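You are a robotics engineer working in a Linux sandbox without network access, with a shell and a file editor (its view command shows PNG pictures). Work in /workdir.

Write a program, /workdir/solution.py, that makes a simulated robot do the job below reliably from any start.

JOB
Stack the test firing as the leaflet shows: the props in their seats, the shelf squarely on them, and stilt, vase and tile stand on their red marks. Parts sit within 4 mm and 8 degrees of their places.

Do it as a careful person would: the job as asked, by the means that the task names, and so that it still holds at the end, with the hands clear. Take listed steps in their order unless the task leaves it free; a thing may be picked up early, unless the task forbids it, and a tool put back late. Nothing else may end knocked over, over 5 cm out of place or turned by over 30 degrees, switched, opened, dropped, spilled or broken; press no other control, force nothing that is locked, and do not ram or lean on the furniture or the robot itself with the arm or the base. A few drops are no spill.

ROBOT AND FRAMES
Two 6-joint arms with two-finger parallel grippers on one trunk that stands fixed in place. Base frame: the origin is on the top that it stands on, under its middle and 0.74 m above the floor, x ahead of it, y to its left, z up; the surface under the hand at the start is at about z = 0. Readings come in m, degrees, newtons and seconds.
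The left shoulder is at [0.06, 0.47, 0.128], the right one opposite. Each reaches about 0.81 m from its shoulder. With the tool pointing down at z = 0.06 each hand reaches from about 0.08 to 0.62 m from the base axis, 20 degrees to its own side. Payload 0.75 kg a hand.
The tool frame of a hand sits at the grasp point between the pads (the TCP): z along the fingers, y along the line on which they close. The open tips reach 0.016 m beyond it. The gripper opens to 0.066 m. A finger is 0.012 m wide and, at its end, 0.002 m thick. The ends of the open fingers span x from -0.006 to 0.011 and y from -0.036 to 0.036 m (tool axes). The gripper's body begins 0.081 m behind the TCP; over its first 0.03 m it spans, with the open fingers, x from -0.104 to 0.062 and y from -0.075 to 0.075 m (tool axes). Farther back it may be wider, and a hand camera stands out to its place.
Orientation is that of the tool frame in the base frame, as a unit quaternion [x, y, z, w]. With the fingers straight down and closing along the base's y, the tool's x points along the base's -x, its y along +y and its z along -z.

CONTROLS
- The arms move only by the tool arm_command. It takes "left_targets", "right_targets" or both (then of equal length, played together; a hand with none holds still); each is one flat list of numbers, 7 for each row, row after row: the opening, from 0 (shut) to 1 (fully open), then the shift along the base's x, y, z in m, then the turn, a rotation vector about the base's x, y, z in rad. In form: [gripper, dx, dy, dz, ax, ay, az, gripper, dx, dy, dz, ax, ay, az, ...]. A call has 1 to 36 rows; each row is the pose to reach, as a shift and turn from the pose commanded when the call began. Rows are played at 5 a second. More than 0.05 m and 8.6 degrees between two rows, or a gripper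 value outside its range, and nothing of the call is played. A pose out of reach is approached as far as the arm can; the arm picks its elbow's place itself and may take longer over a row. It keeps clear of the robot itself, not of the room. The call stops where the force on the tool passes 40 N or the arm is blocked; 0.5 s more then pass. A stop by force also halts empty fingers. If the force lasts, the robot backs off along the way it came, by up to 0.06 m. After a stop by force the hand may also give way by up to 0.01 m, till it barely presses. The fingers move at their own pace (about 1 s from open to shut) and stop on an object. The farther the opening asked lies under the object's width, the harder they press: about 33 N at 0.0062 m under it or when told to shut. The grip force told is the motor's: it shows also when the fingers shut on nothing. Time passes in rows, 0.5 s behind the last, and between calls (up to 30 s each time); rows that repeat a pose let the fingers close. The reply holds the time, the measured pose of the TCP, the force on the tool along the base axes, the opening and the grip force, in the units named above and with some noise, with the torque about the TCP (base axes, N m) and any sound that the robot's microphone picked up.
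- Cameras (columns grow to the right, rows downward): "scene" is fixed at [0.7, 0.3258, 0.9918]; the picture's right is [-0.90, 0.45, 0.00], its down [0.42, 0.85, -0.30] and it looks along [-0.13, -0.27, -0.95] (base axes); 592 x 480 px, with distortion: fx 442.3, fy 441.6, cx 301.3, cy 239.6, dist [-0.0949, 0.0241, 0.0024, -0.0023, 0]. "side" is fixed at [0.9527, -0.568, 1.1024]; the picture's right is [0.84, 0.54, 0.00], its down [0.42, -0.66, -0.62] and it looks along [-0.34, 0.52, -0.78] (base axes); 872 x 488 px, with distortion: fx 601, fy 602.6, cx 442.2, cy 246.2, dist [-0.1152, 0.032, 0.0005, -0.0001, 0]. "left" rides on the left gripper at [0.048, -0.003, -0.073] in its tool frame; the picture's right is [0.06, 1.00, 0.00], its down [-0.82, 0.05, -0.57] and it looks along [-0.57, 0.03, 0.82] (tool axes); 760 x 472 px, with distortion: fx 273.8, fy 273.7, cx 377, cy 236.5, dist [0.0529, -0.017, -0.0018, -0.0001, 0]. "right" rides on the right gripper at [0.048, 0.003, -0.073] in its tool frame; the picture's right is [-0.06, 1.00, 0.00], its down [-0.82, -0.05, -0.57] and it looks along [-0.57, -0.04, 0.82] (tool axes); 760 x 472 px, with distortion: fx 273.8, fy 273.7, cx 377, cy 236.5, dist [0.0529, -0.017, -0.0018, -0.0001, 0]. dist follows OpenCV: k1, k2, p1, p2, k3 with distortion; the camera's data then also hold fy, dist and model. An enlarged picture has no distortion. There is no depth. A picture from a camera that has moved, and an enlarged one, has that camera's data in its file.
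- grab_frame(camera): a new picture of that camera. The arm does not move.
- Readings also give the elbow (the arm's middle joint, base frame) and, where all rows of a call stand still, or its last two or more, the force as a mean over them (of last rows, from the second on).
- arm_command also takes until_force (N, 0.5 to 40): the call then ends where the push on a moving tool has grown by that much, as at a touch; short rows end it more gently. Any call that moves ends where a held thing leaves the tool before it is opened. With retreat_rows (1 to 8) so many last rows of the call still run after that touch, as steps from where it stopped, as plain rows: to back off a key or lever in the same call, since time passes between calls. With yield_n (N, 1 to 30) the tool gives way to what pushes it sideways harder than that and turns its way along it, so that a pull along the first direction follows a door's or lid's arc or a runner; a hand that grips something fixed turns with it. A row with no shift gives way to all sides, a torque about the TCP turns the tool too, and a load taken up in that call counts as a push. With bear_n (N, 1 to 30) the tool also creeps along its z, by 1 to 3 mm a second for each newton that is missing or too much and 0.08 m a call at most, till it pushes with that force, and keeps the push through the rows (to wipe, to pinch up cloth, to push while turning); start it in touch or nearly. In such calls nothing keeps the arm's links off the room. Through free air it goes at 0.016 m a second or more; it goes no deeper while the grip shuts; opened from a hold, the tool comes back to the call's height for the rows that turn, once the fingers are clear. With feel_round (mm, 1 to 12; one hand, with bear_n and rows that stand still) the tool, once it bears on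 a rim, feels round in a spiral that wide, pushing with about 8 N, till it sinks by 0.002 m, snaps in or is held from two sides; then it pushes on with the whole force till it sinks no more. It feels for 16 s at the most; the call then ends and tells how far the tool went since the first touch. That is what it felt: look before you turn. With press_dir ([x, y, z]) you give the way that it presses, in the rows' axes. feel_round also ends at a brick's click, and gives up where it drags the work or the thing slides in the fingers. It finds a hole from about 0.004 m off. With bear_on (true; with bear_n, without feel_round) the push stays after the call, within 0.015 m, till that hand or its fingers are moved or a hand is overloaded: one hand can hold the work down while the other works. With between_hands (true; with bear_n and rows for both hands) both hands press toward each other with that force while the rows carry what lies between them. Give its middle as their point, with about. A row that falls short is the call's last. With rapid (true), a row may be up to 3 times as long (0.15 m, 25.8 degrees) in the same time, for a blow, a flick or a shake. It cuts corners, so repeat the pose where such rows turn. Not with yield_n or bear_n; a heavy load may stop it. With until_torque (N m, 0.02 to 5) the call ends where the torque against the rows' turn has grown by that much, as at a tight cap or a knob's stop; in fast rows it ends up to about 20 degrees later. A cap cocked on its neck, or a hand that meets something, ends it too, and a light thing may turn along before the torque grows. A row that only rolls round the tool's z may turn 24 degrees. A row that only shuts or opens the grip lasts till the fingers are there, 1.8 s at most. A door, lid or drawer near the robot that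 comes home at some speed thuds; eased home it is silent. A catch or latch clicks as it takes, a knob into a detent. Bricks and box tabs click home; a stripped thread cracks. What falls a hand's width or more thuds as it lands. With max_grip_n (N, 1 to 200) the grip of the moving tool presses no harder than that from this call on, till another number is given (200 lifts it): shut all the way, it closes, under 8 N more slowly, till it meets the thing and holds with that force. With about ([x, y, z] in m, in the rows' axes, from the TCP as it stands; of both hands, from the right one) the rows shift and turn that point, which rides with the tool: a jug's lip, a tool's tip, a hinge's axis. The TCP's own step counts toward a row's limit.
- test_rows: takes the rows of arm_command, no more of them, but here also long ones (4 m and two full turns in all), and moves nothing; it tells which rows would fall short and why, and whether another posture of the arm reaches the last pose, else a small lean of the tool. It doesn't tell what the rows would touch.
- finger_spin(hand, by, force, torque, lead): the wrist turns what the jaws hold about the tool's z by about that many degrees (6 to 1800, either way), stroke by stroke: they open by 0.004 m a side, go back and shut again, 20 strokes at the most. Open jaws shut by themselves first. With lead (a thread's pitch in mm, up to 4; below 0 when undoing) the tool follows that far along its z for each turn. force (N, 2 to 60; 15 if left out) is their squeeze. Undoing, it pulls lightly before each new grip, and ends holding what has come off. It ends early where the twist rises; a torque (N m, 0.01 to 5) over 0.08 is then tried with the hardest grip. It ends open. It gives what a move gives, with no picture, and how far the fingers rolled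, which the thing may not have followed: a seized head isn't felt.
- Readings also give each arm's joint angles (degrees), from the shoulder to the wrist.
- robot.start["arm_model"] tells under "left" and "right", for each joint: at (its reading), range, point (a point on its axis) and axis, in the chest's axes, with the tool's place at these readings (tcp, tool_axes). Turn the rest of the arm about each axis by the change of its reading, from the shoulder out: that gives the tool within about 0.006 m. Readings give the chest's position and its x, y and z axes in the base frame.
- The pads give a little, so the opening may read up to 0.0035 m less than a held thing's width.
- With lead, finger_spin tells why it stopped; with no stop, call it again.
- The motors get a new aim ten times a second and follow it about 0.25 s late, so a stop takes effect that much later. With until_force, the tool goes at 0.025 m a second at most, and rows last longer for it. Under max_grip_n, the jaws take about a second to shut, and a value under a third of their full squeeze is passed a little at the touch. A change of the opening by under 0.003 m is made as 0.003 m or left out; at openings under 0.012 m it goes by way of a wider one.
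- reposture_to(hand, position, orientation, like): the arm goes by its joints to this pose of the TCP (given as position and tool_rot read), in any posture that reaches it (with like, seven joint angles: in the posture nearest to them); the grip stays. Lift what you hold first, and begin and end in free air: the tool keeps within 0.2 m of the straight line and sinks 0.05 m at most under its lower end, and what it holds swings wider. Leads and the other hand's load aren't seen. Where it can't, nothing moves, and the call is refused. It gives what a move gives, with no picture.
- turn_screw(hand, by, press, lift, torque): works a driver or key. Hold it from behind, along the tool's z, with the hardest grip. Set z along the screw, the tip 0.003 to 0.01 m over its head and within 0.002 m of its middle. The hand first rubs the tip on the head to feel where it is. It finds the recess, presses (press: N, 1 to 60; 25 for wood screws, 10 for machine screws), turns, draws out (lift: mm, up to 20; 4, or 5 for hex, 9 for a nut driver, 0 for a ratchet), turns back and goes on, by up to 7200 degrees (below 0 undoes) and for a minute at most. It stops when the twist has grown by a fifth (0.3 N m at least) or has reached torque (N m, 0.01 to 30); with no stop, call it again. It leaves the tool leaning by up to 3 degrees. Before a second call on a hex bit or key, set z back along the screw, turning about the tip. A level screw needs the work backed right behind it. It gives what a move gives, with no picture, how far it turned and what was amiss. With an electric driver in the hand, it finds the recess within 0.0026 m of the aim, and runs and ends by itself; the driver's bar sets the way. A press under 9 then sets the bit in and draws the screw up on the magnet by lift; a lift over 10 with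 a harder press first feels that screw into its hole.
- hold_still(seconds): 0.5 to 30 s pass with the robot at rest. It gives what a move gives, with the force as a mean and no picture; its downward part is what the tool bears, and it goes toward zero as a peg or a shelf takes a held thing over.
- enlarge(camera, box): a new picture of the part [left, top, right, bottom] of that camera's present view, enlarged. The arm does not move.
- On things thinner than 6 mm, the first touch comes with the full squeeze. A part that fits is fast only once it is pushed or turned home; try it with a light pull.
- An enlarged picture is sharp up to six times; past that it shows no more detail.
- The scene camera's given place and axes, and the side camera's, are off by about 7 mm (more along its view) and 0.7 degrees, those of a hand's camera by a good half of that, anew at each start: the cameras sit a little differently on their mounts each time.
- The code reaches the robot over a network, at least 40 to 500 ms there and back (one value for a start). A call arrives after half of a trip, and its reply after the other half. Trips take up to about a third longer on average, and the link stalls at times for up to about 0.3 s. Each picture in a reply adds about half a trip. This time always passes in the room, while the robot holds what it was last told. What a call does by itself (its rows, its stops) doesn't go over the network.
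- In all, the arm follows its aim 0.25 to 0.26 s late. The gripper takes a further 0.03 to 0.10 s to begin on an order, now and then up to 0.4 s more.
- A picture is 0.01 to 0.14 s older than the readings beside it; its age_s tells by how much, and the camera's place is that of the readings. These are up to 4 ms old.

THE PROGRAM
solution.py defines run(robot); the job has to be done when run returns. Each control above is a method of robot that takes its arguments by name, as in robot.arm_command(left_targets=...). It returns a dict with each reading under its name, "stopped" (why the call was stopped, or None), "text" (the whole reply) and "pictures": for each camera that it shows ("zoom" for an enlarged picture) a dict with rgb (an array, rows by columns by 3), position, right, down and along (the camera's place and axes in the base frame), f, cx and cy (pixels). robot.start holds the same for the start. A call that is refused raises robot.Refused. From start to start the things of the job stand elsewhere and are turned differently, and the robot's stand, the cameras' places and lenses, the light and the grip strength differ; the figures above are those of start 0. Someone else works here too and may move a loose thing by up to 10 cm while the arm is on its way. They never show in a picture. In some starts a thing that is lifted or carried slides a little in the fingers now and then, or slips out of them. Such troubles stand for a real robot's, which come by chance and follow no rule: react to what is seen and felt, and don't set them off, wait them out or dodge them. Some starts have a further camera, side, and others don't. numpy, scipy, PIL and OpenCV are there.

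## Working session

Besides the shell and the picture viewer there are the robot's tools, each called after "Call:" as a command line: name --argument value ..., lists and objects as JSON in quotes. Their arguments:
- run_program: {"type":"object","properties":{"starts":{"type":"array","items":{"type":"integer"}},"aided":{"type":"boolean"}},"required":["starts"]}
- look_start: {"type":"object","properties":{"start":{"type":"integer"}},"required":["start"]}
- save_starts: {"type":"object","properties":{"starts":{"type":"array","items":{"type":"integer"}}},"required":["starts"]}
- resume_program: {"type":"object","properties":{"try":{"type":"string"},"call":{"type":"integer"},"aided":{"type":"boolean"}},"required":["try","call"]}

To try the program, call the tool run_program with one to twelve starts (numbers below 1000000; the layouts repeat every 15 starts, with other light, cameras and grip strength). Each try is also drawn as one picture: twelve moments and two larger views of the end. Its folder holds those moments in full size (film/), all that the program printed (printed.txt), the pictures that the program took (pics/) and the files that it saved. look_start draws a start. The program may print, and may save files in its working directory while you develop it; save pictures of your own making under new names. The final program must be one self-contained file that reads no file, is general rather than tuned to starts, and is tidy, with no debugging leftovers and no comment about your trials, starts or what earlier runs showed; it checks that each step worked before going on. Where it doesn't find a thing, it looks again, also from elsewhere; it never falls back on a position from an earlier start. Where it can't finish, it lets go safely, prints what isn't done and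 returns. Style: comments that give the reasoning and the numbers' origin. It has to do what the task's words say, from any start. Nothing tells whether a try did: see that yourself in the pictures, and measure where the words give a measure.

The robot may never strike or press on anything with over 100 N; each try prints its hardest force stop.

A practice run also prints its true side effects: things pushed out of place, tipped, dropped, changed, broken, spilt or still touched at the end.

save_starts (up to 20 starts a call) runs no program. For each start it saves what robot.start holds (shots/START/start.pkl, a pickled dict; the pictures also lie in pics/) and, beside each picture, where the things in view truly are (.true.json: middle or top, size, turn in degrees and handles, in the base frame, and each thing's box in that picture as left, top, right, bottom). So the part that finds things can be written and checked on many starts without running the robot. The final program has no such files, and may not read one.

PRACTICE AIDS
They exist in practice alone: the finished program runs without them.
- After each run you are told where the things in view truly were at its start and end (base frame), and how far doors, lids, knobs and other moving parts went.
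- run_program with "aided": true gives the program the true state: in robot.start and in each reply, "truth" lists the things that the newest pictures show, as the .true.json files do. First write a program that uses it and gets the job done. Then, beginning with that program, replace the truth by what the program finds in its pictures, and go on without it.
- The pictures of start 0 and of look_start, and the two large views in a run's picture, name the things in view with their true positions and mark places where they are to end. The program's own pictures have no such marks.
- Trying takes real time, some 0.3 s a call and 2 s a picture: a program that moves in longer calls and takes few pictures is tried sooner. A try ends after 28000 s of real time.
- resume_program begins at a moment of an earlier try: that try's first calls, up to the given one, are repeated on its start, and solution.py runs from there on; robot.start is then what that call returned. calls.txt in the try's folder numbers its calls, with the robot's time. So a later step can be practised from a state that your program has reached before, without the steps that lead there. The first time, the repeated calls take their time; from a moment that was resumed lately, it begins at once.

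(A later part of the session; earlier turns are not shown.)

View /workdir/v/a.png

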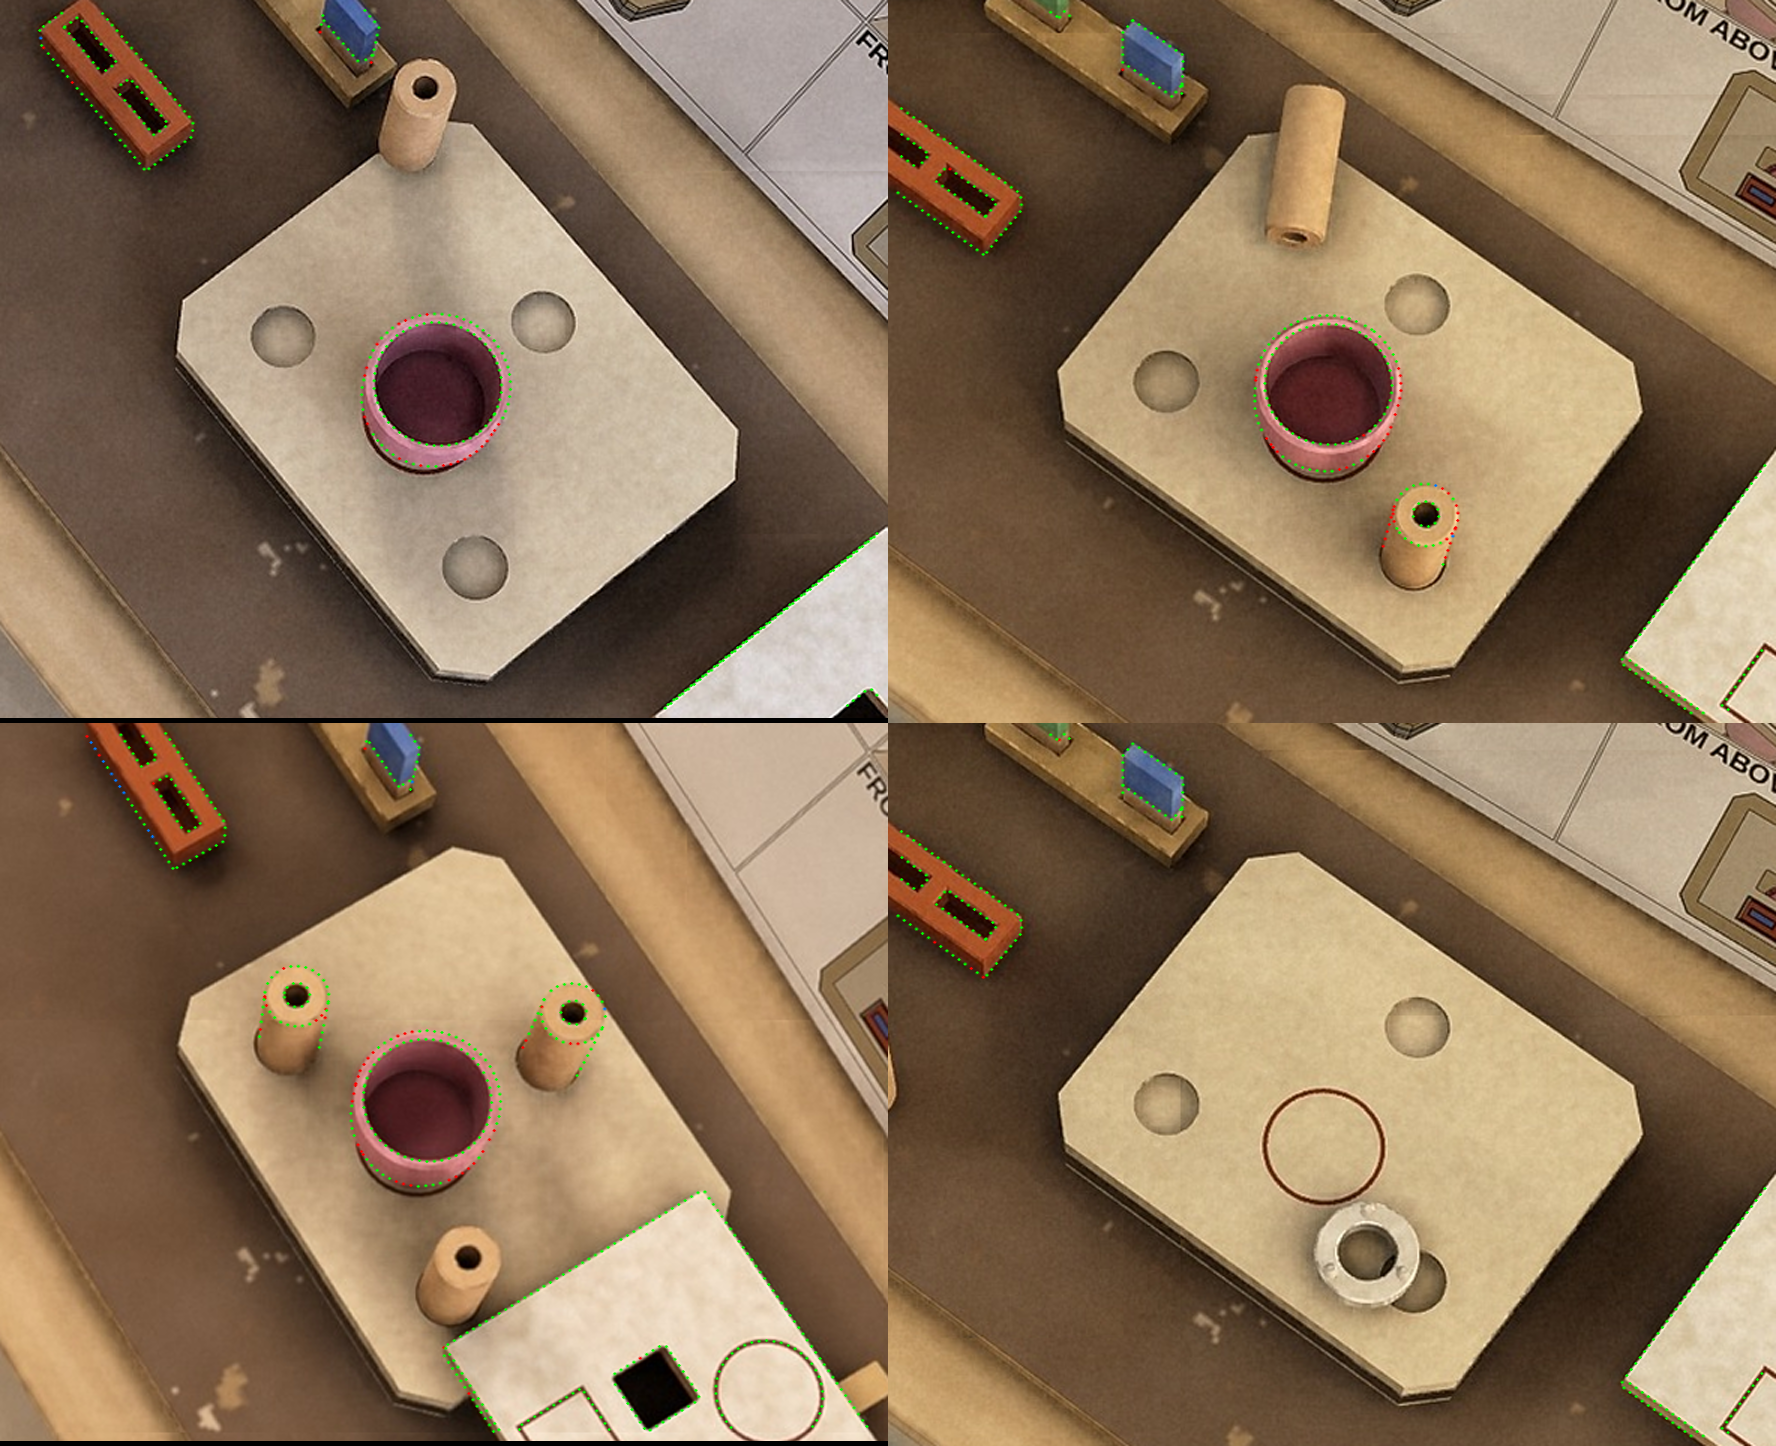

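```bash
cd /workdir; ls; wc -l src/*.py; diff -rq src bak/src_042; ls runs | tail -20; free -m
```

```text
bak
dev
pics
runs
shots
solution.py
src
start0
v
   104 src/a_head.py
   309 src/b_shapes.py
   363 src/c_vision.py
   173 src/d_arm.py
   309 src/e_hand.py
   166 src/f_plan.py
   321 src/g_scene.py
   446 src/h_job.py
  2191 total
Files src/c_vision.py and bak/src_042/c_vision.py differ
Files src/f_plan.py and bak/src_042/f_plan.py differ
Files src/g_scene.py and bak/src_042/g_scene.py differ
Files src/h_job.py and bak/src_042/h_job.py differ
042_start79
042_start80
042_start81
042_start82
042_start83
042_start84
042_start85
042_start86
043_start0
043_start1
043_start10
043_start11
043_start13
043_start2
043_start3
043_start4
043_start5
043_start7
043_start8
043_start9
               total        used        free      shared  buff/cache   available
Mem:            3984         387        3256          13         599        3596
Swap:              0           0           0
```

```bash
cd /workdir; cat src/g_scene.py
```

```text
# ---------------------------------------------------------------------------
# The bench: where everything stands, found in the scene camera's pictures.
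# ---------------------------------------------------------------------------
# Tall things come first, since they may hide a bit of the low ones.
PARTS = ["vase", "prop", "prop", "prop", "shelf", "bowl",
         "green tile", "blue tile", "stand", "stilt"]
SCENE_DOUBT = doubt(7, 10, 0.7, 0.7)  # of the camera's given place, as the task tells
FOUND, ROUGHLY_FOUND = doubt(8, 0.05, 0.05, 12), doubt(30, 0.05, 0.05, 8)
FOUND_LYING, ASKEW = doubt(8, 1, 6, 12), doubt(4, 4, 10, 10)
# The shelf may lie on hidden things, but is large enough to show its own height and slant.
SHELF_ASKEW = doubt(20, 40, 15, 12)
# Enlarged views are this wide: one for finding parts, one for setting them.
WIDE_VIEW, CLOSE_VIEW = 0.42, 0.25


def at(bearer, place):
    return bearer.T @ pose(np.array(place) * MM)


def shows(view, point):
    point = apply(inv(view.camera), point)
    return point[2] > 0 and view.picture.holds(view.picture.pixels(point), 4)


def convincing(part):
    """The rank of a fit: among those that match well enough, more edges count."""
    return part.share >= FAIR_MATCH, part.evidence


def cells(top, size):
    """Poses on a top, in a grid of about that size."""
    lines = [np.linspace(low, high, 2 * int(np.ceil((high - low) / size)) + 1)[1::2]
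             for low, high in zip(top.shape.low[:2], top.shape.high[:2])]
    return [top.T @ pose((x, y, TOPS[top.name] * MM)) for x, y in itertools.product(*lines)]


def candidates(name, poses, ground, view_of, size, blur):
    """Where a shape's outline shows within a cell's size of the poses, the likeliest first."""
    found = []
    for T in poses:
        guess = Thing(name, T)
        view = view_of(guess.middle)
        if view:
            scale = view.picture.f[0] / norm(guess.middle - view.camera[:3, 3])
            shrink = int(np.clip(blur * scale, 1, 4))
            edges = Edges(view, view.camera, [ground, guess], [guess], 3 * shrink)
            found += [(score, slid(view.picture, view.camera, guess, shift)) for score, shift
                      in edges.best_shifts(view.camera, 0.72 * size * scale, shrink, 2)]
    distinct = []
    for _, T in sorted(found, key=lambda pair: -pair[0])[:80]:
        if all(norm(T[:3, 3] - other[:3, 3]) > 6 * MM for other in distinct):
            distinct.append(T)
    return distinct


class Bench:
    def __init__(self, robot):
        self.robot, self.things = robot, [Thing("table", pose())]
        self.camera, self.whole, self.zooms = None, None, []
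        self.doubtful = set()  # the names of parts that have slipped, or have misled a hand

    def named(self, *names):
        return [thing for thing in self.things if thing.name in names]

    def besides(self, thing):
        return [other for other in self.things if other is not thing]

    @property
    def watched(self):
        """The things whose shapes and places are known well enough to steer by."""
        return self.named("board", "slab", *PARTS)

    @property
    def missing(self):
        present = collections.Counter(thing.name for thing in self.things)
        return list((collections.Counter(PARTS) - present).elements())

    def covered(self, thing):
        """Whether a standing part has another one right over it."""
        above = thing.middle + np.outer(np.arange(5, 80, 5) * MM, UP)
        others = [other for other in self.besides(thing) if not other.rides]
        return thing.name in PARTS and not thing.rides and clearance(above, 0, others, 0) < 0

    def sites(self, name, *bearers):
        """Where a part may sit on or in something, rather than stand on a top."""
        places = {"prop": [("slab", seat) for seat in SEATS],
                  "bowl": [("stilt", BOWL_REST)],
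                  "shelf": [("board", SHELF_STORE), ("slab", SHELF_REST)]}.get(name, [])
        if name in SLOTS:
            places = [("board", slot) for slot in RACK_SLOTS]
            places += [("stand", slot) for slot in SLOTS.values()]
        return [at(thing, place) for bearer, place in places for thing in self.named(bearer)
                if bearer in bearers or not bearers]

    def depth_at(self, T, part):
        """How deep a part at a pose is sunk into what bears it."""
        line = T[:3, 3] + np.outer(np.arange(0.5, 20) * MM, UP)
        return MM * sum(clearance(point[None], 0, self.besides(part)) < 0 for point in line)

    def spots_for(self, part, *tops):
        """Where a part can be put down for a while; tiles and shelf have their own places."""
        spots = []
        if part.name in ("shelf", *SLOTS):
            others = [other for other in self.named("leaflet", *PARTS) if other is not part]
            shifts = SHELF_PLAY if part.name == "shelf" else [(0, 0, 0)]
            spots = [T for site in self.sites(part.name, "board") for shift in shifts
                     for T in [site @ pose(np.array(shift) * MM)]
                     if clearance(apply(T, part.shape.skin), 0, others) > 3 * MM]
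            if not part.fallen:
                return spots
        reach = norm(part.shape.points[:, :2]).max()
        return spots + free_spots(reach, self.named(*tops), self.besides(part))

    # -- Views --------------------------------------------------------------
    def whole_view(self, point):
        view = View(self.whole, self.camera, FIXED)
        return view if shows(view, point) else None

    def box_round(self, point, width):
        point, size = apply(inv(self.camera), point), self.whole.size
        box = np.minimum(size / size[0] * width * self.whole.f[0] / point[2], size).astype(int)
        corner = np.clip(self.whole.pixels(point) - box / 2, 0, size - box).astype(int)
        return np.r_[corner, corner + box]

    def enlarged(self, box, cov):
        reply = self.robot.enlarge(camera="scene", box=box.tolist())
        return View(Picture(reply["pictures"]["zoom"]), self.camera, cov)

    def wide_view(self, point):
        """An enlarged view with the point well inside; one of this survey, if it will do."""
        if not self.whole_view(point):
            return None
        box = self.box_round(point, WIDE_VIEW)
        for other, view in self.zooms:
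            if (np.abs(other - box)[:2] < 0.3 * (box[2:] - box[:2])).all():
                return view
        self.zooms.append((box, self.enlarged(box, FIXED)))
        return self.zooms[-1][1]

    def close_view(self, point):
        return self.enlarged(self.box_round(point, CLOSE_VIEW), doubt(0.5, 0.01, 0.001, 0.001))

    # -- Finding ------------------------------------------------------------
    def survey(self):
        """Check each thing at its place, and search for those that are not there."""
        self.whole = Picture(self.robot.grab_frame(camera="scene")["pictures"]["scene"])
        self.zooms = []
        if not self.named("slab"):
            self.find_kiln()
        self.find_leaflet()
        # A part that fell may now hide another, so it is sought before the rest are checked.
        for name in self.missing:
            self.search(name, self.wide_view)
        for part in self.confirm():
            if self.doubtful or not part.upright:  # what fell may have knocked it
                self.doubtful.add(part.name)
            if not self.admit(self.best_of(part.name, [part.T], self.wide_view), CLEAR_MATCH):
                self.search(part.name, self.wide_view)

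    def confirm(self):
        """Fit the parts that show at their places; take the others off the list."""
        parts = [part for part in self.named(*PARTS) if not (part.rides or self.covered(part))]
        stack = at(self.named("slab")[0], (0, 0, 70))[:3, 3]
        stacked = [part for part in parts if norm(part.p - stack) < 0.1]
        close = stacked and self.close_view(stack)
        views = {part: close if part in stacked else self.wide_view(part.middle) for part in parts}
        fits = {id(view): Fit([view], self.things, self.things[1:3] + parts, NEAR)
                for view in {id(view): view for view in views.values() if view}.values()}
        lost = []
        for part, view in views.items():
            twin = view and fits[id(view)].seen[part]
            if twin and twin.in_sight:
                part.T = twin.T
            elif not twin or twin.points >= 20:
                lost.append(part)
        self.things = [thing for thing in self.things if thing not in lost]
        return lost

    def find_kiln(self):
        """Find the slab by its outline, and the board under it. Their known sizes
        then tell the camera's true height and slant."""
        self.camera, table = self.whole.told, self.things[0]
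        view = View(self.whole, self.camera, FIXED)
        dark = Thing("board", pose(), shape=Shape().block(999, 999, 0, 12, "board", "board").done())
        poses = [spun(shifted(T, SLAB_PLACE[2] * MM * UP), yaw * DEG)
                 for T in cells(table, 0.25) for yaw in range(0, 180, 10)]
        found, fits = candidates("slab", poses, dark, self.whole_view, 0.25, 8 * MM), []
        for T, yaw in itertools.product(found[:3], (0, np.pi)):
            slab = Thing("slab", spun(T, yaw), FOUND)
            slab = Fit([view], [dark, slab], [slab], FAR[2:]).seen[slab]
            board = Thing("board", at(slab, -SLAB_PLACE), FOUND)
            fits.append(Fit([view._replace(cov=SCENE_DOUBT)], [table, board, slab],
                            [board, slab], FAR[2:]))
        fit = max(fits, key=matched, default=None)
        if not fit or fit.share < CLEAR_MATCH:
            raise Trouble("the board with the slab is not in sight")
        self.camera, (_, board, slab) = fit.camera, fit.seen.values()
        views = [self.wide_view(at(board, (0, y, 12))[:3, 3]) for y in (0, -220, 220)]
        fit = Fit([view for view in views if view], [table, board, slab], [board, slab], NEAR)
        self.things += [Thing(thing.name, fit.seen[thing].T) for thing in (board, slab)]

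    def find_leaflet(self):
        """The leaflet is only in the arms' way. It faces the board, within 60 degrees."""
        def best_of(poses):
            return self.best_of("leaflet", poses, self.whole_view, ROUGHLY_FOUND)

        table, board = self.things[:2]
        before = self.named("leaflet")
        self.things = [thing for thing in self.things if thing not in before]
        leaflet = best_of([thing.T for thing in before])
        if leaflet.share < SURE_MATCH:
            poses = [spun(T, yaw * DEG) @ pose(R=LEAFLET_SLANT) for T in cells(table, 0.12)
                     if board.distances(T[None, :3, 3]) > 0 for yaw in range(-60, 61, 6)]
            found = candidates("leaflet", poses, table, self.whole_view, 0.12, 10 * MM)
            leaflet = best_of(found[:5] + [thing.T for thing in before])
        self.things += [Thing("leaflet", leaflet.T)] if leaflet.share >= CLEAR_MATCH else before

    def unease(self, part):
        """What is taken off a part's match where it is sunk into a thing, floats or would tip."""
        at_site = any(norm(part.p - T[:3, 3]) < 6 * MM for T in self.sites(part.name))
        if at_site or part.doubt is SHELF_ASKEW:
            return 0
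        skin = apply(part.T, part.shape.skin)
        gaps = np.min([thing.distances(skin) for thing in self.things], 0)
        off = max(abs(gaps.min()) - 1 * MM, 0)
        feet = (skin[gaps < 4 * MM] - part.middle)[:, :2]
        borne = (feet @ circle(1, n=8).T > -3 * MM).any(0).all()
        return off / (15 * MM) + 0.2 * (not (part.upright or borne))

    def best_of(self, name, poses, view_of, spread=None, second=None):
        """The thing, fitted from the one of the poses that ends in the best match.
        A second view, if there is one, has to bear it out."""
        def vacant(thing):
            return clearance(thing.middle[None], 0, self.named(*PARTS)) > 0

        best = Thing(name, pose())
        if name == "shelf":  # only its marks tell its ends apart
            poses = [T @ pose(R=rot_z(yaw)) for T in poses for yaw in (0, np.pi)]
        for guess in (Thing(name, T, spread) for T in poses):
            if spread is None:
                guess.doubt = FOUND if guess.upright else FOUND_LYING
            view = vacant(guess) and view_of(guess.middle)
            if view and best.share < PLAIN_MATCH:
                twin = Fit([view], self.things + [guess], [guess], FAR[1:]).seen[guess]
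                if name in PARTS and twin.fallen and twin.in_sight:
                    twin = other_way_round(view, self.things, twin) or twin
                if second and twin.in_sight:
                    twin.doubt = ASKEW if guess.doubt is FOUND_LYING else guess.doubt
                    fit = Fit([view, second], self.things + [twin], [twin], FAR[1:])
                    twin = fit.seen[twin]
                    twin.share = fit.share_of_all
                if name in PARTS and convincing(twin) > convincing(best):
                    twin.share -= self.unease(twin)
                    twin.share *= vacant(twin) and has_its_colour(view, self.things, twin)
                # Of the shelf's 350 points, up to 80 fit the leaflet's foot as well.
                if twin.in_sight and (name != "shelf" or twin.points > 120):
                    best = max(best, twin, key=convincing)
        return best

    def admit(self, part, least):
        if part.share >= least:
            self.things.append(Thing(part.name, part.T, STANDING if part.upright else LYING))
        return part.share >= least

    def guesses(self, name, view_of):
        """Batches of poses for a part: its sites; then on each top square, askew or fallen."""
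        def rests_on(top, T):
            foot = np.r_[Thing(name, T).middle[:2], at(top, (0, 0, TOPS[top.name]))[2, 3]]
            return (top.distances([foot - MM * UP]) < 0
                    and clearance((foot + MM * UP)[None], 0, self.named(*TOPS)) > 0)

        turns = [pose(R=rot_z(yaw * DEG)) for yaw in range(0, 360, 15)]
        yield self.sites(name)
        if name in SLOTS:
            yield [T @ jam for T in self.sites(name) for jam in JAMS]
        if name == "shelf":  # nothing keeps it in the middle of its rests or props
            poses = [T @ stance for T in self.sites(name) for stance in turns[:12]]
            yield candidates(name, poses, self.named("board")[0], view_of, 0.1, 3 * MM)[:4]
        stances = [turns[:1], turns[1:round(SHAPES[name].period / (15 * DEG))],
                   [T @ way for T in turns for way in lying(name)]]
        for tops in (self.named("board", "slab", "shelf"), self.named("table")):
            for batch, top in itertools.product(stances, tops):
                poses = [T @ stance for T in cells(top, 0.1) for stance in batch]
                found = candidates(name, poses, top, view_of, 0.1, 1.5 * MM)
                yield [T for T in found if rests_on(top, T)][:8]

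    def search(self, name, view_of, second=None):
        """List a part, if it is found. One that gave no trouble is far likelier to stand."""
        best = Thing(name, pose())
        for poses in self.guesses(name, view_of):
            found = self.best_of(name, poses, view_of, second=second)
            if found.upright or name in self.doubtful or best.share < FAIR_MATCH:
                best = max(best, found, key=convincing)
            if best.share >= SURE_MATCH:
                break
        if not best.upright:
            self.doubtful.add(name)
        if name in self.doubtful and view_of == self.wide_view and best.share < PLAIN_MATCH:
            spread = SHELF_ASKEW if name == "shelf" else None
            askew = self.best_of(name, self.tumbled(name), view_of, spread, second)
            if askew.share > GOOD_MATCH:
                best = max(best, askew, key=convincing)
        self.admit(best, FAIR_MATCH)

    def tumbled(self, name):
        """Poses at any slant, for a part that leans on something or lies across it."""
        shape, board, tops = SHAPES[name], self.named("board")[0], self.named(*TOPS)
        steepest = 135 if name in FALLEN else 45  # flat parts do not fall over
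        slants = [rot_z(yaw * DEG) @ rot_y(lean * DEG) @ rot_z(spin * DEG)
                  for yaw in range(0, 360, 15) for lean in range(0, steepest + 1, 15)
                  for spin in ((0, 90) if shape.period else (0,))]
        poses = [T @ pose(max(25 * MM, shape.radius / 2) * UP, R) @ pose(-shape.middle)
                 for T in cells(board, 0.1) for R in slants]
        blur = max(1.5 * MM, shape.radius / 30)
        for T in candidates(name, poses, board, self.wide_view, 0.1, blur)[:30]:
            # A picture tells only the line of sight; the part is where that lets it touch a top.
            way = apply(T, shape.middle) - self.camera[:3, 3]
            line = [shifted(T, way / norm(way) * far * MM) for far in range(-50, 50)]
            yield next((T for T in line if clearance(apply(T, shape.skin), 0, tops) < 0), T)
```

```bash
cd /workdir; dev/mk.sh; wc -l solution.py; awk 'length>100' solution.py | wc -l; cat dev/mk.sh; cat src/c_vision.py
```

```text
2191 solution.py
0
#!/bin/bash
# mk.sh extra files...: solution.py = src + extras
cd /workdir; cat src/*.py "$@" > solution.py; python -c "import ast;ast.parse(open('/workdir/solution.py').read())"
# ---------------------------------------------------------------------------
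# Seeing: the shapes' edges are drawn into a picture, the real edges are sought
# beside them, and camera and things are moved till the two agree.
# ---------------------------------------------------------------------------
# Brightness, red against green and yellow against blue. The two hues count
# double, since shade changes them less than it changes brightness.
OPPONENT = np.array([[0.33, 0.34, 0.33], [1.2, -1.2, 0], [0.6, 0.6, -1.2]], np.float32)
PAINT_HUES = COLOURS @ OPPONENT.T
WIDEST_SHIFT = 48
NEAR, FAR = (7, 5, 4, 3, 2, 2), (18, 13, 9, 6, 4, 3, 2, 2)  # a fit's reaches, pixels
# Shares of edge points that found their edge. A thing in plain view has 0.8 or more.
PLAIN_MATCH, SURE_MATCH, GOOD_MATCH = 0.9, 0.8, 0.75
FAIR_MATCH, CLEAR_MATCH, POOR_MATCH = 0.68, 0.6, 0.5
matched = operator.attrgetter("share")
FIXED = doubt(0.01, 0.01, 0.001, 0.001)  # a camera's place that is known
# How far a thing at rest may be from where it was last seen.
STANDING, LYING = doubt(1.5, 0.05, 0.05, 1.5), doubt(1.5, 0.7, 2, 2)


class Picture:
    """A picture with its lens. Camera axes: x right, y down, z along."""

    def __init__(self, data):
        self.rgb = data["rgb"]
        self.size = np.array(self.rgb.shape[1::-1])
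        self.f = np.array([data["f"], data.get("fy", data["f"])])
        self.centre = np.array([data["cx"], data["cy"]])
        self.dist = np.array(data.get("dist", np.zeros(5)), float)
        axes = np.c_[data["right"], data["down"], data["along"]]
        self.told = pose(data["position"], Rotation.from_matrix(axes).as_matrix())

    def pixels(self, points):
        depth = np.maximum(points[..., 2], 1e-4)
        x, y = points[..., 0] / depth, points[..., 1] / depth
        k1, k2, p1, p2, _ = self.dist
        r2 = np.minimum(x * x + y * y, 3.0)  # the lens model ends at the corners
        gain = 1 + k1 * r2 + k2 * r2 * r2
        bent = np.stack([x * gain + 2 * p1 * x * y + p2 * (r2 + 2 * x * x),
                         y * gain + p1 * (r2 + 2 * y * y) + 2 * p2 * x * y], -1)
        return bent * self.f + self.centre

    def rays(self, pixels):
        rays = np.c_[(pixels - self.centre) / self.f, np.ones(len(pixels))]
        for _ in range(6):
            rays[:, :2] += (pixels - self.pixels(rays)) / self.f
        return rays

    def holds(self, pixels, margin=0):
        return ((pixels >= margin) & (pixels <= self.size - 1 - margin)).all(-1)

    # Hues and slopes take some 15 MB a picture, so only the latest ones are kept.
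    @functools.lru_cache(maxsize=6)
    def hues(self):
        return cv2.GaussianBlur(self.rgb.astype(np.float32) @ OPPONENT.T, (0, 0), 0.7)

    @functools.lru_cache(maxsize=4)
    def slopes(self, shrink):
        """The hues' slopes across and down a shrunk copy, with a border all round."""
        small = cv2.GaussianBlur(self.hues(), (0, 0), 0.7 * shrink)[::shrink, ::shrink]
        slopes = np.dstack([cv2.Sobel(small, -1, 1, 0), cv2.Sobel(small, -1, 0, 1)]) / 8
        slopes /= norm(slopes)[..., None] + 6  # so that no one strong edge decides
        return np.pad(slopes, [(WIDEST_SHIFT,) * 2] * 2 + [(0, 0)])


# A picture, the pose expected of its camera, that pose's covariance, and balls
# (x, y, z, radius) round the robot, which may hide things.
View = collections.namedtuple("View", "picture camera cov balls", defaults=[np.zeros((0, 4))])


def cast(things, camera, rays):
    """Depth, thing and paint that each ray meets first; -1 stands for the room."""
    depth = np.full(len(rays), np.inf)
    owner, paint = np.full(len(rays), -1), np.full(len(rays), -1)
    units = rays / norm(rays)[:, None]
    for k, thing in enumerate(things):
        shape, T = thing.shape, inv(camera) @ thing.T
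        near = np.flatnonzero(norm(np.cross(units, apply(T, shape.middle))) < shape.radius)
        if not len(near):
            continue
        corners = apply(T, shape.points)[shape.faces]
        front = np.flatnonzero(np.linalg.det(corners) < -1e-13)
        if not len(front):
            continue
        # A ray meets a triangle where it is a positive mix of the corners.
        unmix = np.linalg.inv(corners[front]).transpose(2, 1, 0).astype(np.float32)
        mix = rays[near].astype(np.float32) @ unmix
        with np.errstate(divide="ignore"):
            reach = np.where(mix.min(0) >= 0, 1 / mix.sum(0), np.inf)
        face = (reach - shape.lifts[front].astype(np.float32)).argmin(1)
        reach = reach[np.arange(len(near)), face]
        wins = reach < depth[near]
        depth[near[wins]], owner[near[wins]] = reach[wins], k
        paint[near[wins]] = thing.paints[front[face[wins]]]
    return depth, owner, paint


class Edges:
    """Points along the visible edges of the watched things in one picture."""

    def __init__(self, view, camera, things, watched, spacing=5.0):
        self.picture, self.things = view.picture, things
        rows = [self._sample(things.index(thing), camera, spacing) for thing in watched]
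        self.owner, self.local, self.along, self.is_mark = map(np.concatenate, zip(*rows))
        points, pixels, normals = self.place(camera)
        aside = [self.picture.rays(pixels + side * normals) for side in (-2, 2)]
        found = cast(things, camera, np.vstack([points / points[:, 2:], *aside]))
        depth, owner, paint = (a.reshape(3, -1) for a in found)
        hidden = depth[0] < points[:, 2] - 3 * MM
        # Next to a finger, a thing lies in too deep a shade to be seen.
        covered = (depth < points[:, 2] - 6 * MM) | (paint == PAINT_NAMES.index("black"))
        hidden |= (covered & (owner != self.owner)).any(0)
        balls, units = apply(inv(camera), view.balls[:, :3]), points / norm(points)[:, None]
        hidden |= (norm(np.cross(units[:, None], balls)) < view.balls[:, 3]).any(1)
        before = np.where(self.is_mark, PAINT_NAMES.index("red"), paint[1])
        self.change = PAINT_HUES[paint[2]] - PAINT_HUES[before]
        # Against the room, or between like colours, either side may be the brighter.
        self.unsure = (paint[1:] < 0).any(0) | (norm(self.change) < 45)
        keep = ~hidden & (norm(self.change) > 15)
        for name in ("owner", "local", "along", "is_mark", "change", "unsure"):
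            setattr(self, name, getattr(self, name)[keep])

    def _sample(self, k, camera, spacing):
        shape, T = self.things[k].shape, inv(camera) @ self.things[k].T
        front = ((inv(T)[:3, 3] - shape.points[shape.faces[:, 0]]) * shape.normals).sum(1) > 0
        (a, b), paints = shape.sides.T, self.things[k].paints
        shows = (front[a] != front[b]) | (front[a] & ((a == b) | (paints[a] != paints[b])))
        lines = np.r_[shape.points[shape.edges[shows]], shape.marks]
        # Short pieces keep the spacing even along lines that run toward the lens.
        count = np.ceil(norm(lines[:, 1] - lines[:, 0]) / (4 * MM) + 1e-6).astype(int)
        line = np.repeat(np.arange(len(lines)), count)
        nth = np.arange(len(line)) - np.repeat(np.cumsum(count) - count, count)
        piece = (lines[line, 1] - lines[line, 0]) / count[line, None]
        start = lines[line, 0] + piece * nth[:, None]
        ends = apply(T, np.stack([start, start + piece], 1))
        pixels = self.picture.pixels(ends)
        seen = (ends[..., 2] > 0.02).all(1) & self.picture.holds(pixels, 6).any(1)
        run = np.r_[0, np.cumsum(norm(pixels[:, 1] - pixels[:, 0]) * seen)]
        stops = np.arange(spacing / 2, run[-1], spacing)
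        i = np.searchsorted(run, stops, "right") - 1
        local = start[i] + piece[i] * ((stops - run[i]) / (run[i + 1] - run[i]))[:, None]
        inside = self.picture.holds(self.picture.pixels(apply(T, local)), 6)
        i, local = i[inside], local[inside]
        return np.full(len(i), k), local, piece[i] / norm(piece[i])[:, None], line[i] >= shows.sum()

    def place(self, camera):
        """The points in the camera's axes, their pixels and the edges' normals."""
        T = (inv(camera) @ np.array([thing.T for thing in self.things]))[self.owner]
        points = np.einsum("nij,nj->ni", T[:, :3, :3], self.local) + T[:, :3, 3]
        ahead = points + np.einsum("nij,nj->ni", T[:, :3, :3], self.along) * 1e-4
        pixels = self.picture.pixels(points)
        tangents = self.picture.pixels(ahead) - pixels
        tangents /= norm(tangents)[:, None] + 1e-12
        return points, pixels, tangents[:, ::-1] * (1, -1)

    def search(self, camera, reach):
        """Find the real edge within `reach` pixels of each point."""
        points, pixels, normals = self.place(camera)
        if not len(points):
            self.found, self.weight = pixels, np.zeros(0)
            return
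        offsets = np.arange(-reach - 0.5, reach + 0.6, 0.5)
        tangents = normals[:, ::-1] * (-1, 1)

        def slope(offset):
            line = pixels[:, None] + offset[..., None] * normals[:, None]
            total = 0
            for sign, t in itertools.product((-1, 1), (-1.5, 0, 1.5)):
                at = line + 0.75 * sign * normals[:, None] + t * tangents[:, None]
                total = total + sign * cv2.remap(self.picture.hues(), at.astype(np.float32), None,
                                                 cv2.INTER_LINEAR, borderMode=cv2.BORDER_REPLICATE)
            return total / 4.5

        # A red line is two opposite edges, one line's width apart.
        half = np.maximum(0.4 * MARK_WIDTH * self.picture.f[0] / points[:, 2], 1.0) * self.is_mark
        step = slope(offsets + half[:, None])
        if self.is_mark.any():
            step[self.is_mark] = (step - slope(offsets - half[:, None]))[self.is_mark] / 2
        size = norm(step) + 1e-6
        agree = (step * self.change[:, None]).sum(2) / size / norm(self.change)[:, None]
        score = size * np.clip(1.5 * agree, 0.8 * self.unsure[:, None], 1)
        left, mid, right = score[:, :-2], score[:, 1:-1], score[:, 2:]
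        peaks = np.where((mid > left) & (mid >= right), mid, 0)
        best = (np.sqrt(peaks) * np.exp(-0.5 * (offsets[1:-1] / reach) ** 2)).argmax(1)
        left, mid, right, peak = (a[np.arange(len(best)), best] for a in (left, mid, right, peaks))
        fine = np.clip(0.5 * (right - left) / np.maximum(2 * mid - left - right, 1e-6), -1, 1)
        self.found = pixels + (offsets[1:-1][best] + 0.5 * fine)[:, None] * normals
        # Grain gives slopes of about 2 a pixel, a clear edge 10 or more.
        self.weight = np.clip((peak - 2.5) / 7.5, 0, 1)

    def misses(self, camera):
        _, pixels, normals = self.place(camera)
        return ((self.found - pixels) * normals).sum(1)

    def best_shifts(self, camera, reach, shrink, count=1):
        """(score, shift in pixels) where all points together best lie on edges."""
        _, pixels, normals = self.place(camera)
        use = ~self.is_mark & self.picture.holds(pixels, shrink)
        if use.sum() < 8:
            return []
        unit = self.change / norm(self.change)[:, None]
        expected = (normals[:, :, None] * unit[:, None]).reshape(-1, 6).astype(np.float32)
        slopes, r = self.picture.slopes(shrink), min(int(reach / shrink), WIDEST_SHIFT)
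        at = np.rint(pixels[use] / shrink).astype(int) + WIDEST_SHIFT
        score = sum(slopes[v - r:v + r + 1, u - r:u + r + 1] @ e
                    for e, (u, v) in zip(expected[use], at)) / use.sum()
        v, u = np.nonzero(score >= cv2.dilate(score, np.ones((5, 5))))
        return [(score[v[k], u[k]], np.array([u[k] - r, v[k] - r]) * float(shrink))
                for k in np.argsort(-score[v, u])[:count]]


class Fit:
    """Cameras and watched things, moved till their edges match the views.

    The things themselves stay as they are: `seen` has a copy of each at its new
    pose. Things that ride go with the first camera. `first` holds steps to set out
    with, for the cameras and then the things. Standing things stay put till the
    reach is down to `loose_within`, since they might settle on a neighbour's edge.
    """

    def __init__(self, views, things, watched, reaches, first=(), loose_within=np.inf):
        self.views, self.cameras = views, [view.camera for view in views]
        self.seen = {thing: thing.moved_to(thing.T) for thing in things}
        twins, watched = list(self.seen.values()), [self.seen[thing] for thing in watched]
        free = [twin for twin in watched if twin.doubt is not None]
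        # A round thing shows no turn about its axis, so it keeps the one it has.
        stiffness = block_diag(*(np.linalg.inv(view.cov) for view in views), *(
            np.linalg.inv(twin.doubt) + (0 if twin.shape.period else 1e9) * np.outer(axis, axis)
            for twin in free for axis in [np.r_[0, 0, 0, twin.T[:3, 2]]]))
        firm = np.diag(np.repeat([0] * len(views) + [1e14 * (not twin.rides) for twin in free], 6))
        moved = np.zeros(len(stiffness))
        moved[:len(first)] = first
        self._move(moved, free)
        for n, reach in enumerate(reaches):
            if n % 2 == 0:
                self.edges = [Edges(*pair, twins, watched) for pair in zip(views, self.cameras)]
            for edges, camera in zip(self.edges, self.cameras):
                edges.search(camera, reach)
            for _ in range(3):
                rows = [self._slopes(k, twins, free) for k in range(len(views))]
                J, miss, weight = map(np.concatenate, zip(*rows))
                # Far misses are other edges. Neighbouring points err together, so
                # each counts as 1.5 pixels of noise.
                weight = weight / (1 + (miss / (0.35 * reach)) ** 2) ** 2 / 1.5 ** 2
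                H = stiffness + firm * (reach > loose_within) + J.T @ (J * weight[:, None])
                step = np.linalg.solve(H, J.T @ (miss * weight) - stiffness @ moved)
                moved += step
                self._move(step, free)
        self.camera_cov = np.linalg.inv(H)[:6, :6]
        self.good = [(np.abs(edges.misses(camera)) < 1.3) & (edges.weight > 0.1)
                     for edges, camera in zip(self.edges, self.cameras)]
        self.share, self.share_of_all = (good.sum() / max(len(good), 1)
                                         for good in (self.good[0], np.concatenate(self.good)))
        for thing, twin in self.seen.items():
            twin.points, twin.share = self.match(thing)

    @property
    def camera(self):
        return self.cameras[0]

    @property
    def view(self):
        """The first view, from where its camera was found to be."""
        return View(self.views[0].picture, self.camera, FIXED)

    def match(self, thing, view=0):
        """A thing's edge points in a view, and the share of them that found an edge."""
        good = self.good[view][self.edges[view].owner == list(self.seen).index(thing)]
        return len(good), good.sum() / max(len(good), 1)

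    def seek(self, thing, steps, spread, margin=0.15, reaches=FAR):
        """Fit a thing anew from some steps away; keep a match that is better by a margin."""
        twin = self.seen[thing]
        others = [other for other in self.seen.values() if other is not twin]
        views = [view._replace(camera=camera, cov=FIXED)
                 for view, camera in zip(self.views, self.cameras)]

        def fitted(step, doubt, reaches):
            guess = Thing(thing.name, twin.T, doubt, thing.shape)
            fit = Fit(views, others + [guess], [guess], reaches, np.r_[[0] * 6 * len(views), step])
            good = np.concatenate(fit.good)
            return good.sum() / (len(good) + 10), fit.seen[guess]

        options = [(fitted([], None, NEAR[-1:])[0] + margin, twin)]
        options += [fitted(step, spread, reaches) for step in steps]
        self.seen[thing] = max(options, key=lambda option: option[0])[1]

    def _move(self, step, free):
        steps, before = step.reshape(-1, 6), self.camera
        self.cameras = [nudged(*pair) for pair in zip(self.cameras, steps)]
        for twin, part in zip(free, steps[len(self.cameras):]):
            twin.T = nudged(twin.T, part)
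        for twin in self.seen.values():
            if twin.rides:
                twin.T = self.camera @ inv(before) @ twin.T

    def _slopes(self, view, twins, free):
        """How a view's misses change with the steps; the misses; and their weights."""
        edges, camera = self.edges[view], self.cameras[view]
        points, pixels, normals = edges.place(camera)
        pull = np.c_[normals, -(normals * points[:, :2]).sum(1) / points[:, 2]]
        pull = (pull * edges.picture.f[0] / points[:, 2:]) @ camera[:3, :3].T
        world = apply(camera, points)

        def about(T, part):
            return np.c_[pull, np.cross(world - T[:3, 3], pull)] * part[:, None]

        rides = np.array([float(twin.rides) for twin in twins])[edges.owner]
        columns = [about(T, rides * (k == 0) - (k == view)) for k, T in enumerate(self.cameras)]
        columns += [about(twin.T, edges.owner == twins.index(twin)) for twin in free]
        return np.hstack(columns), ((edges.found - pixels) * normals).sum(1), edges.weight


def other_way_round(view, things, thing):
    """The thing turned over in its place, if clearly more of its edges show that way.

    A block has the same outline both ways, so the share of matched edges cannot tell.
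    """
    over = pose(thing.shape.middle, rot_y(np.pi)) @ pose(-thing.shape.middle)
    this, other = (Fit([view], things + [guess], [guess], NEAR).seen[guess]
                   for T in (thing.T, thing.T @ over) for guess in [Thing(thing.name, T, LYING)])
    return other if other.in_sight and other.evidence > this.evidence + 0.03 * this.points else None


def tint(rgb):
    """Red and blue against green, as logarithms: shade leaves these much as they are."""
    logs = np.log(np.asarray(rgb, float) + 10)
    return logs[..., ::2] - logs[..., 1:2]


def has_its_colour(view, things, thing):
    """Whether a thing shows the tints of its paints, given the cast of the whole picture.

    Tints were measured to vary by up to 0.1 for pale paints and 0.26 for strong ones.
    """
    picture, things = view.picture, things + [thing]
    corners = picture.pixels(apply(inv(view.camera) @ thing.T, thing.shape.points))
    grid = np.array(list(itertools.product(np.arange(0.025, 1, 0.05), repeat=2)))
    pixels = np.r_[corners.min(0) + grid * np.ptp(corners, axis=0), grid * picture.size]
    pixels = np.rint(pixels[picture.holds(pixels)]).astype(int)
    _, owner, paint = cast(things, view.camera, picture.rays(pixels))
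    paints = COLOURS[paint]
    errors = tint(picture.rgb[pixels[:, 1], pixels[:, 0]]) - tint(paints)
    allowed = 0.2 + 0.25 * norm(tint(paints) - tint(PAINTS["slab"]))
    lit = (owner >= 0) & (paints.max(1) > 100)
    own, rest = lit & (owner == len(things) - 1), lit & (owner < len(things) - 1)
    if not (own.any() and rest.any()):
        return False
    return np.mean((norm(errors - np.median(errors[rest], 0)) < allowed)[own]) > 0.5


def swung(picture, camera, shift):
    """The camera, turned so that what it sees moves by so many pixels."""
    return camera @ pose(R=turn([shift[1] / picture.f[1], -shift[0] / picture.f[0], 0]))


def slid(picture, camera, thing, shift):
    """The thing's pose, moved level so that it shows so many pixels aside."""
    pixel = picture.pixels(apply(inv(camera), thing.middle)) + shift
    ray = camera[:3, :3] @ picture.rays(pixel[None])[0]
    way = camera[:3, 3] - thing.middle
    return shifted(thing.T, way - ray * way[2] / ray[2])
```

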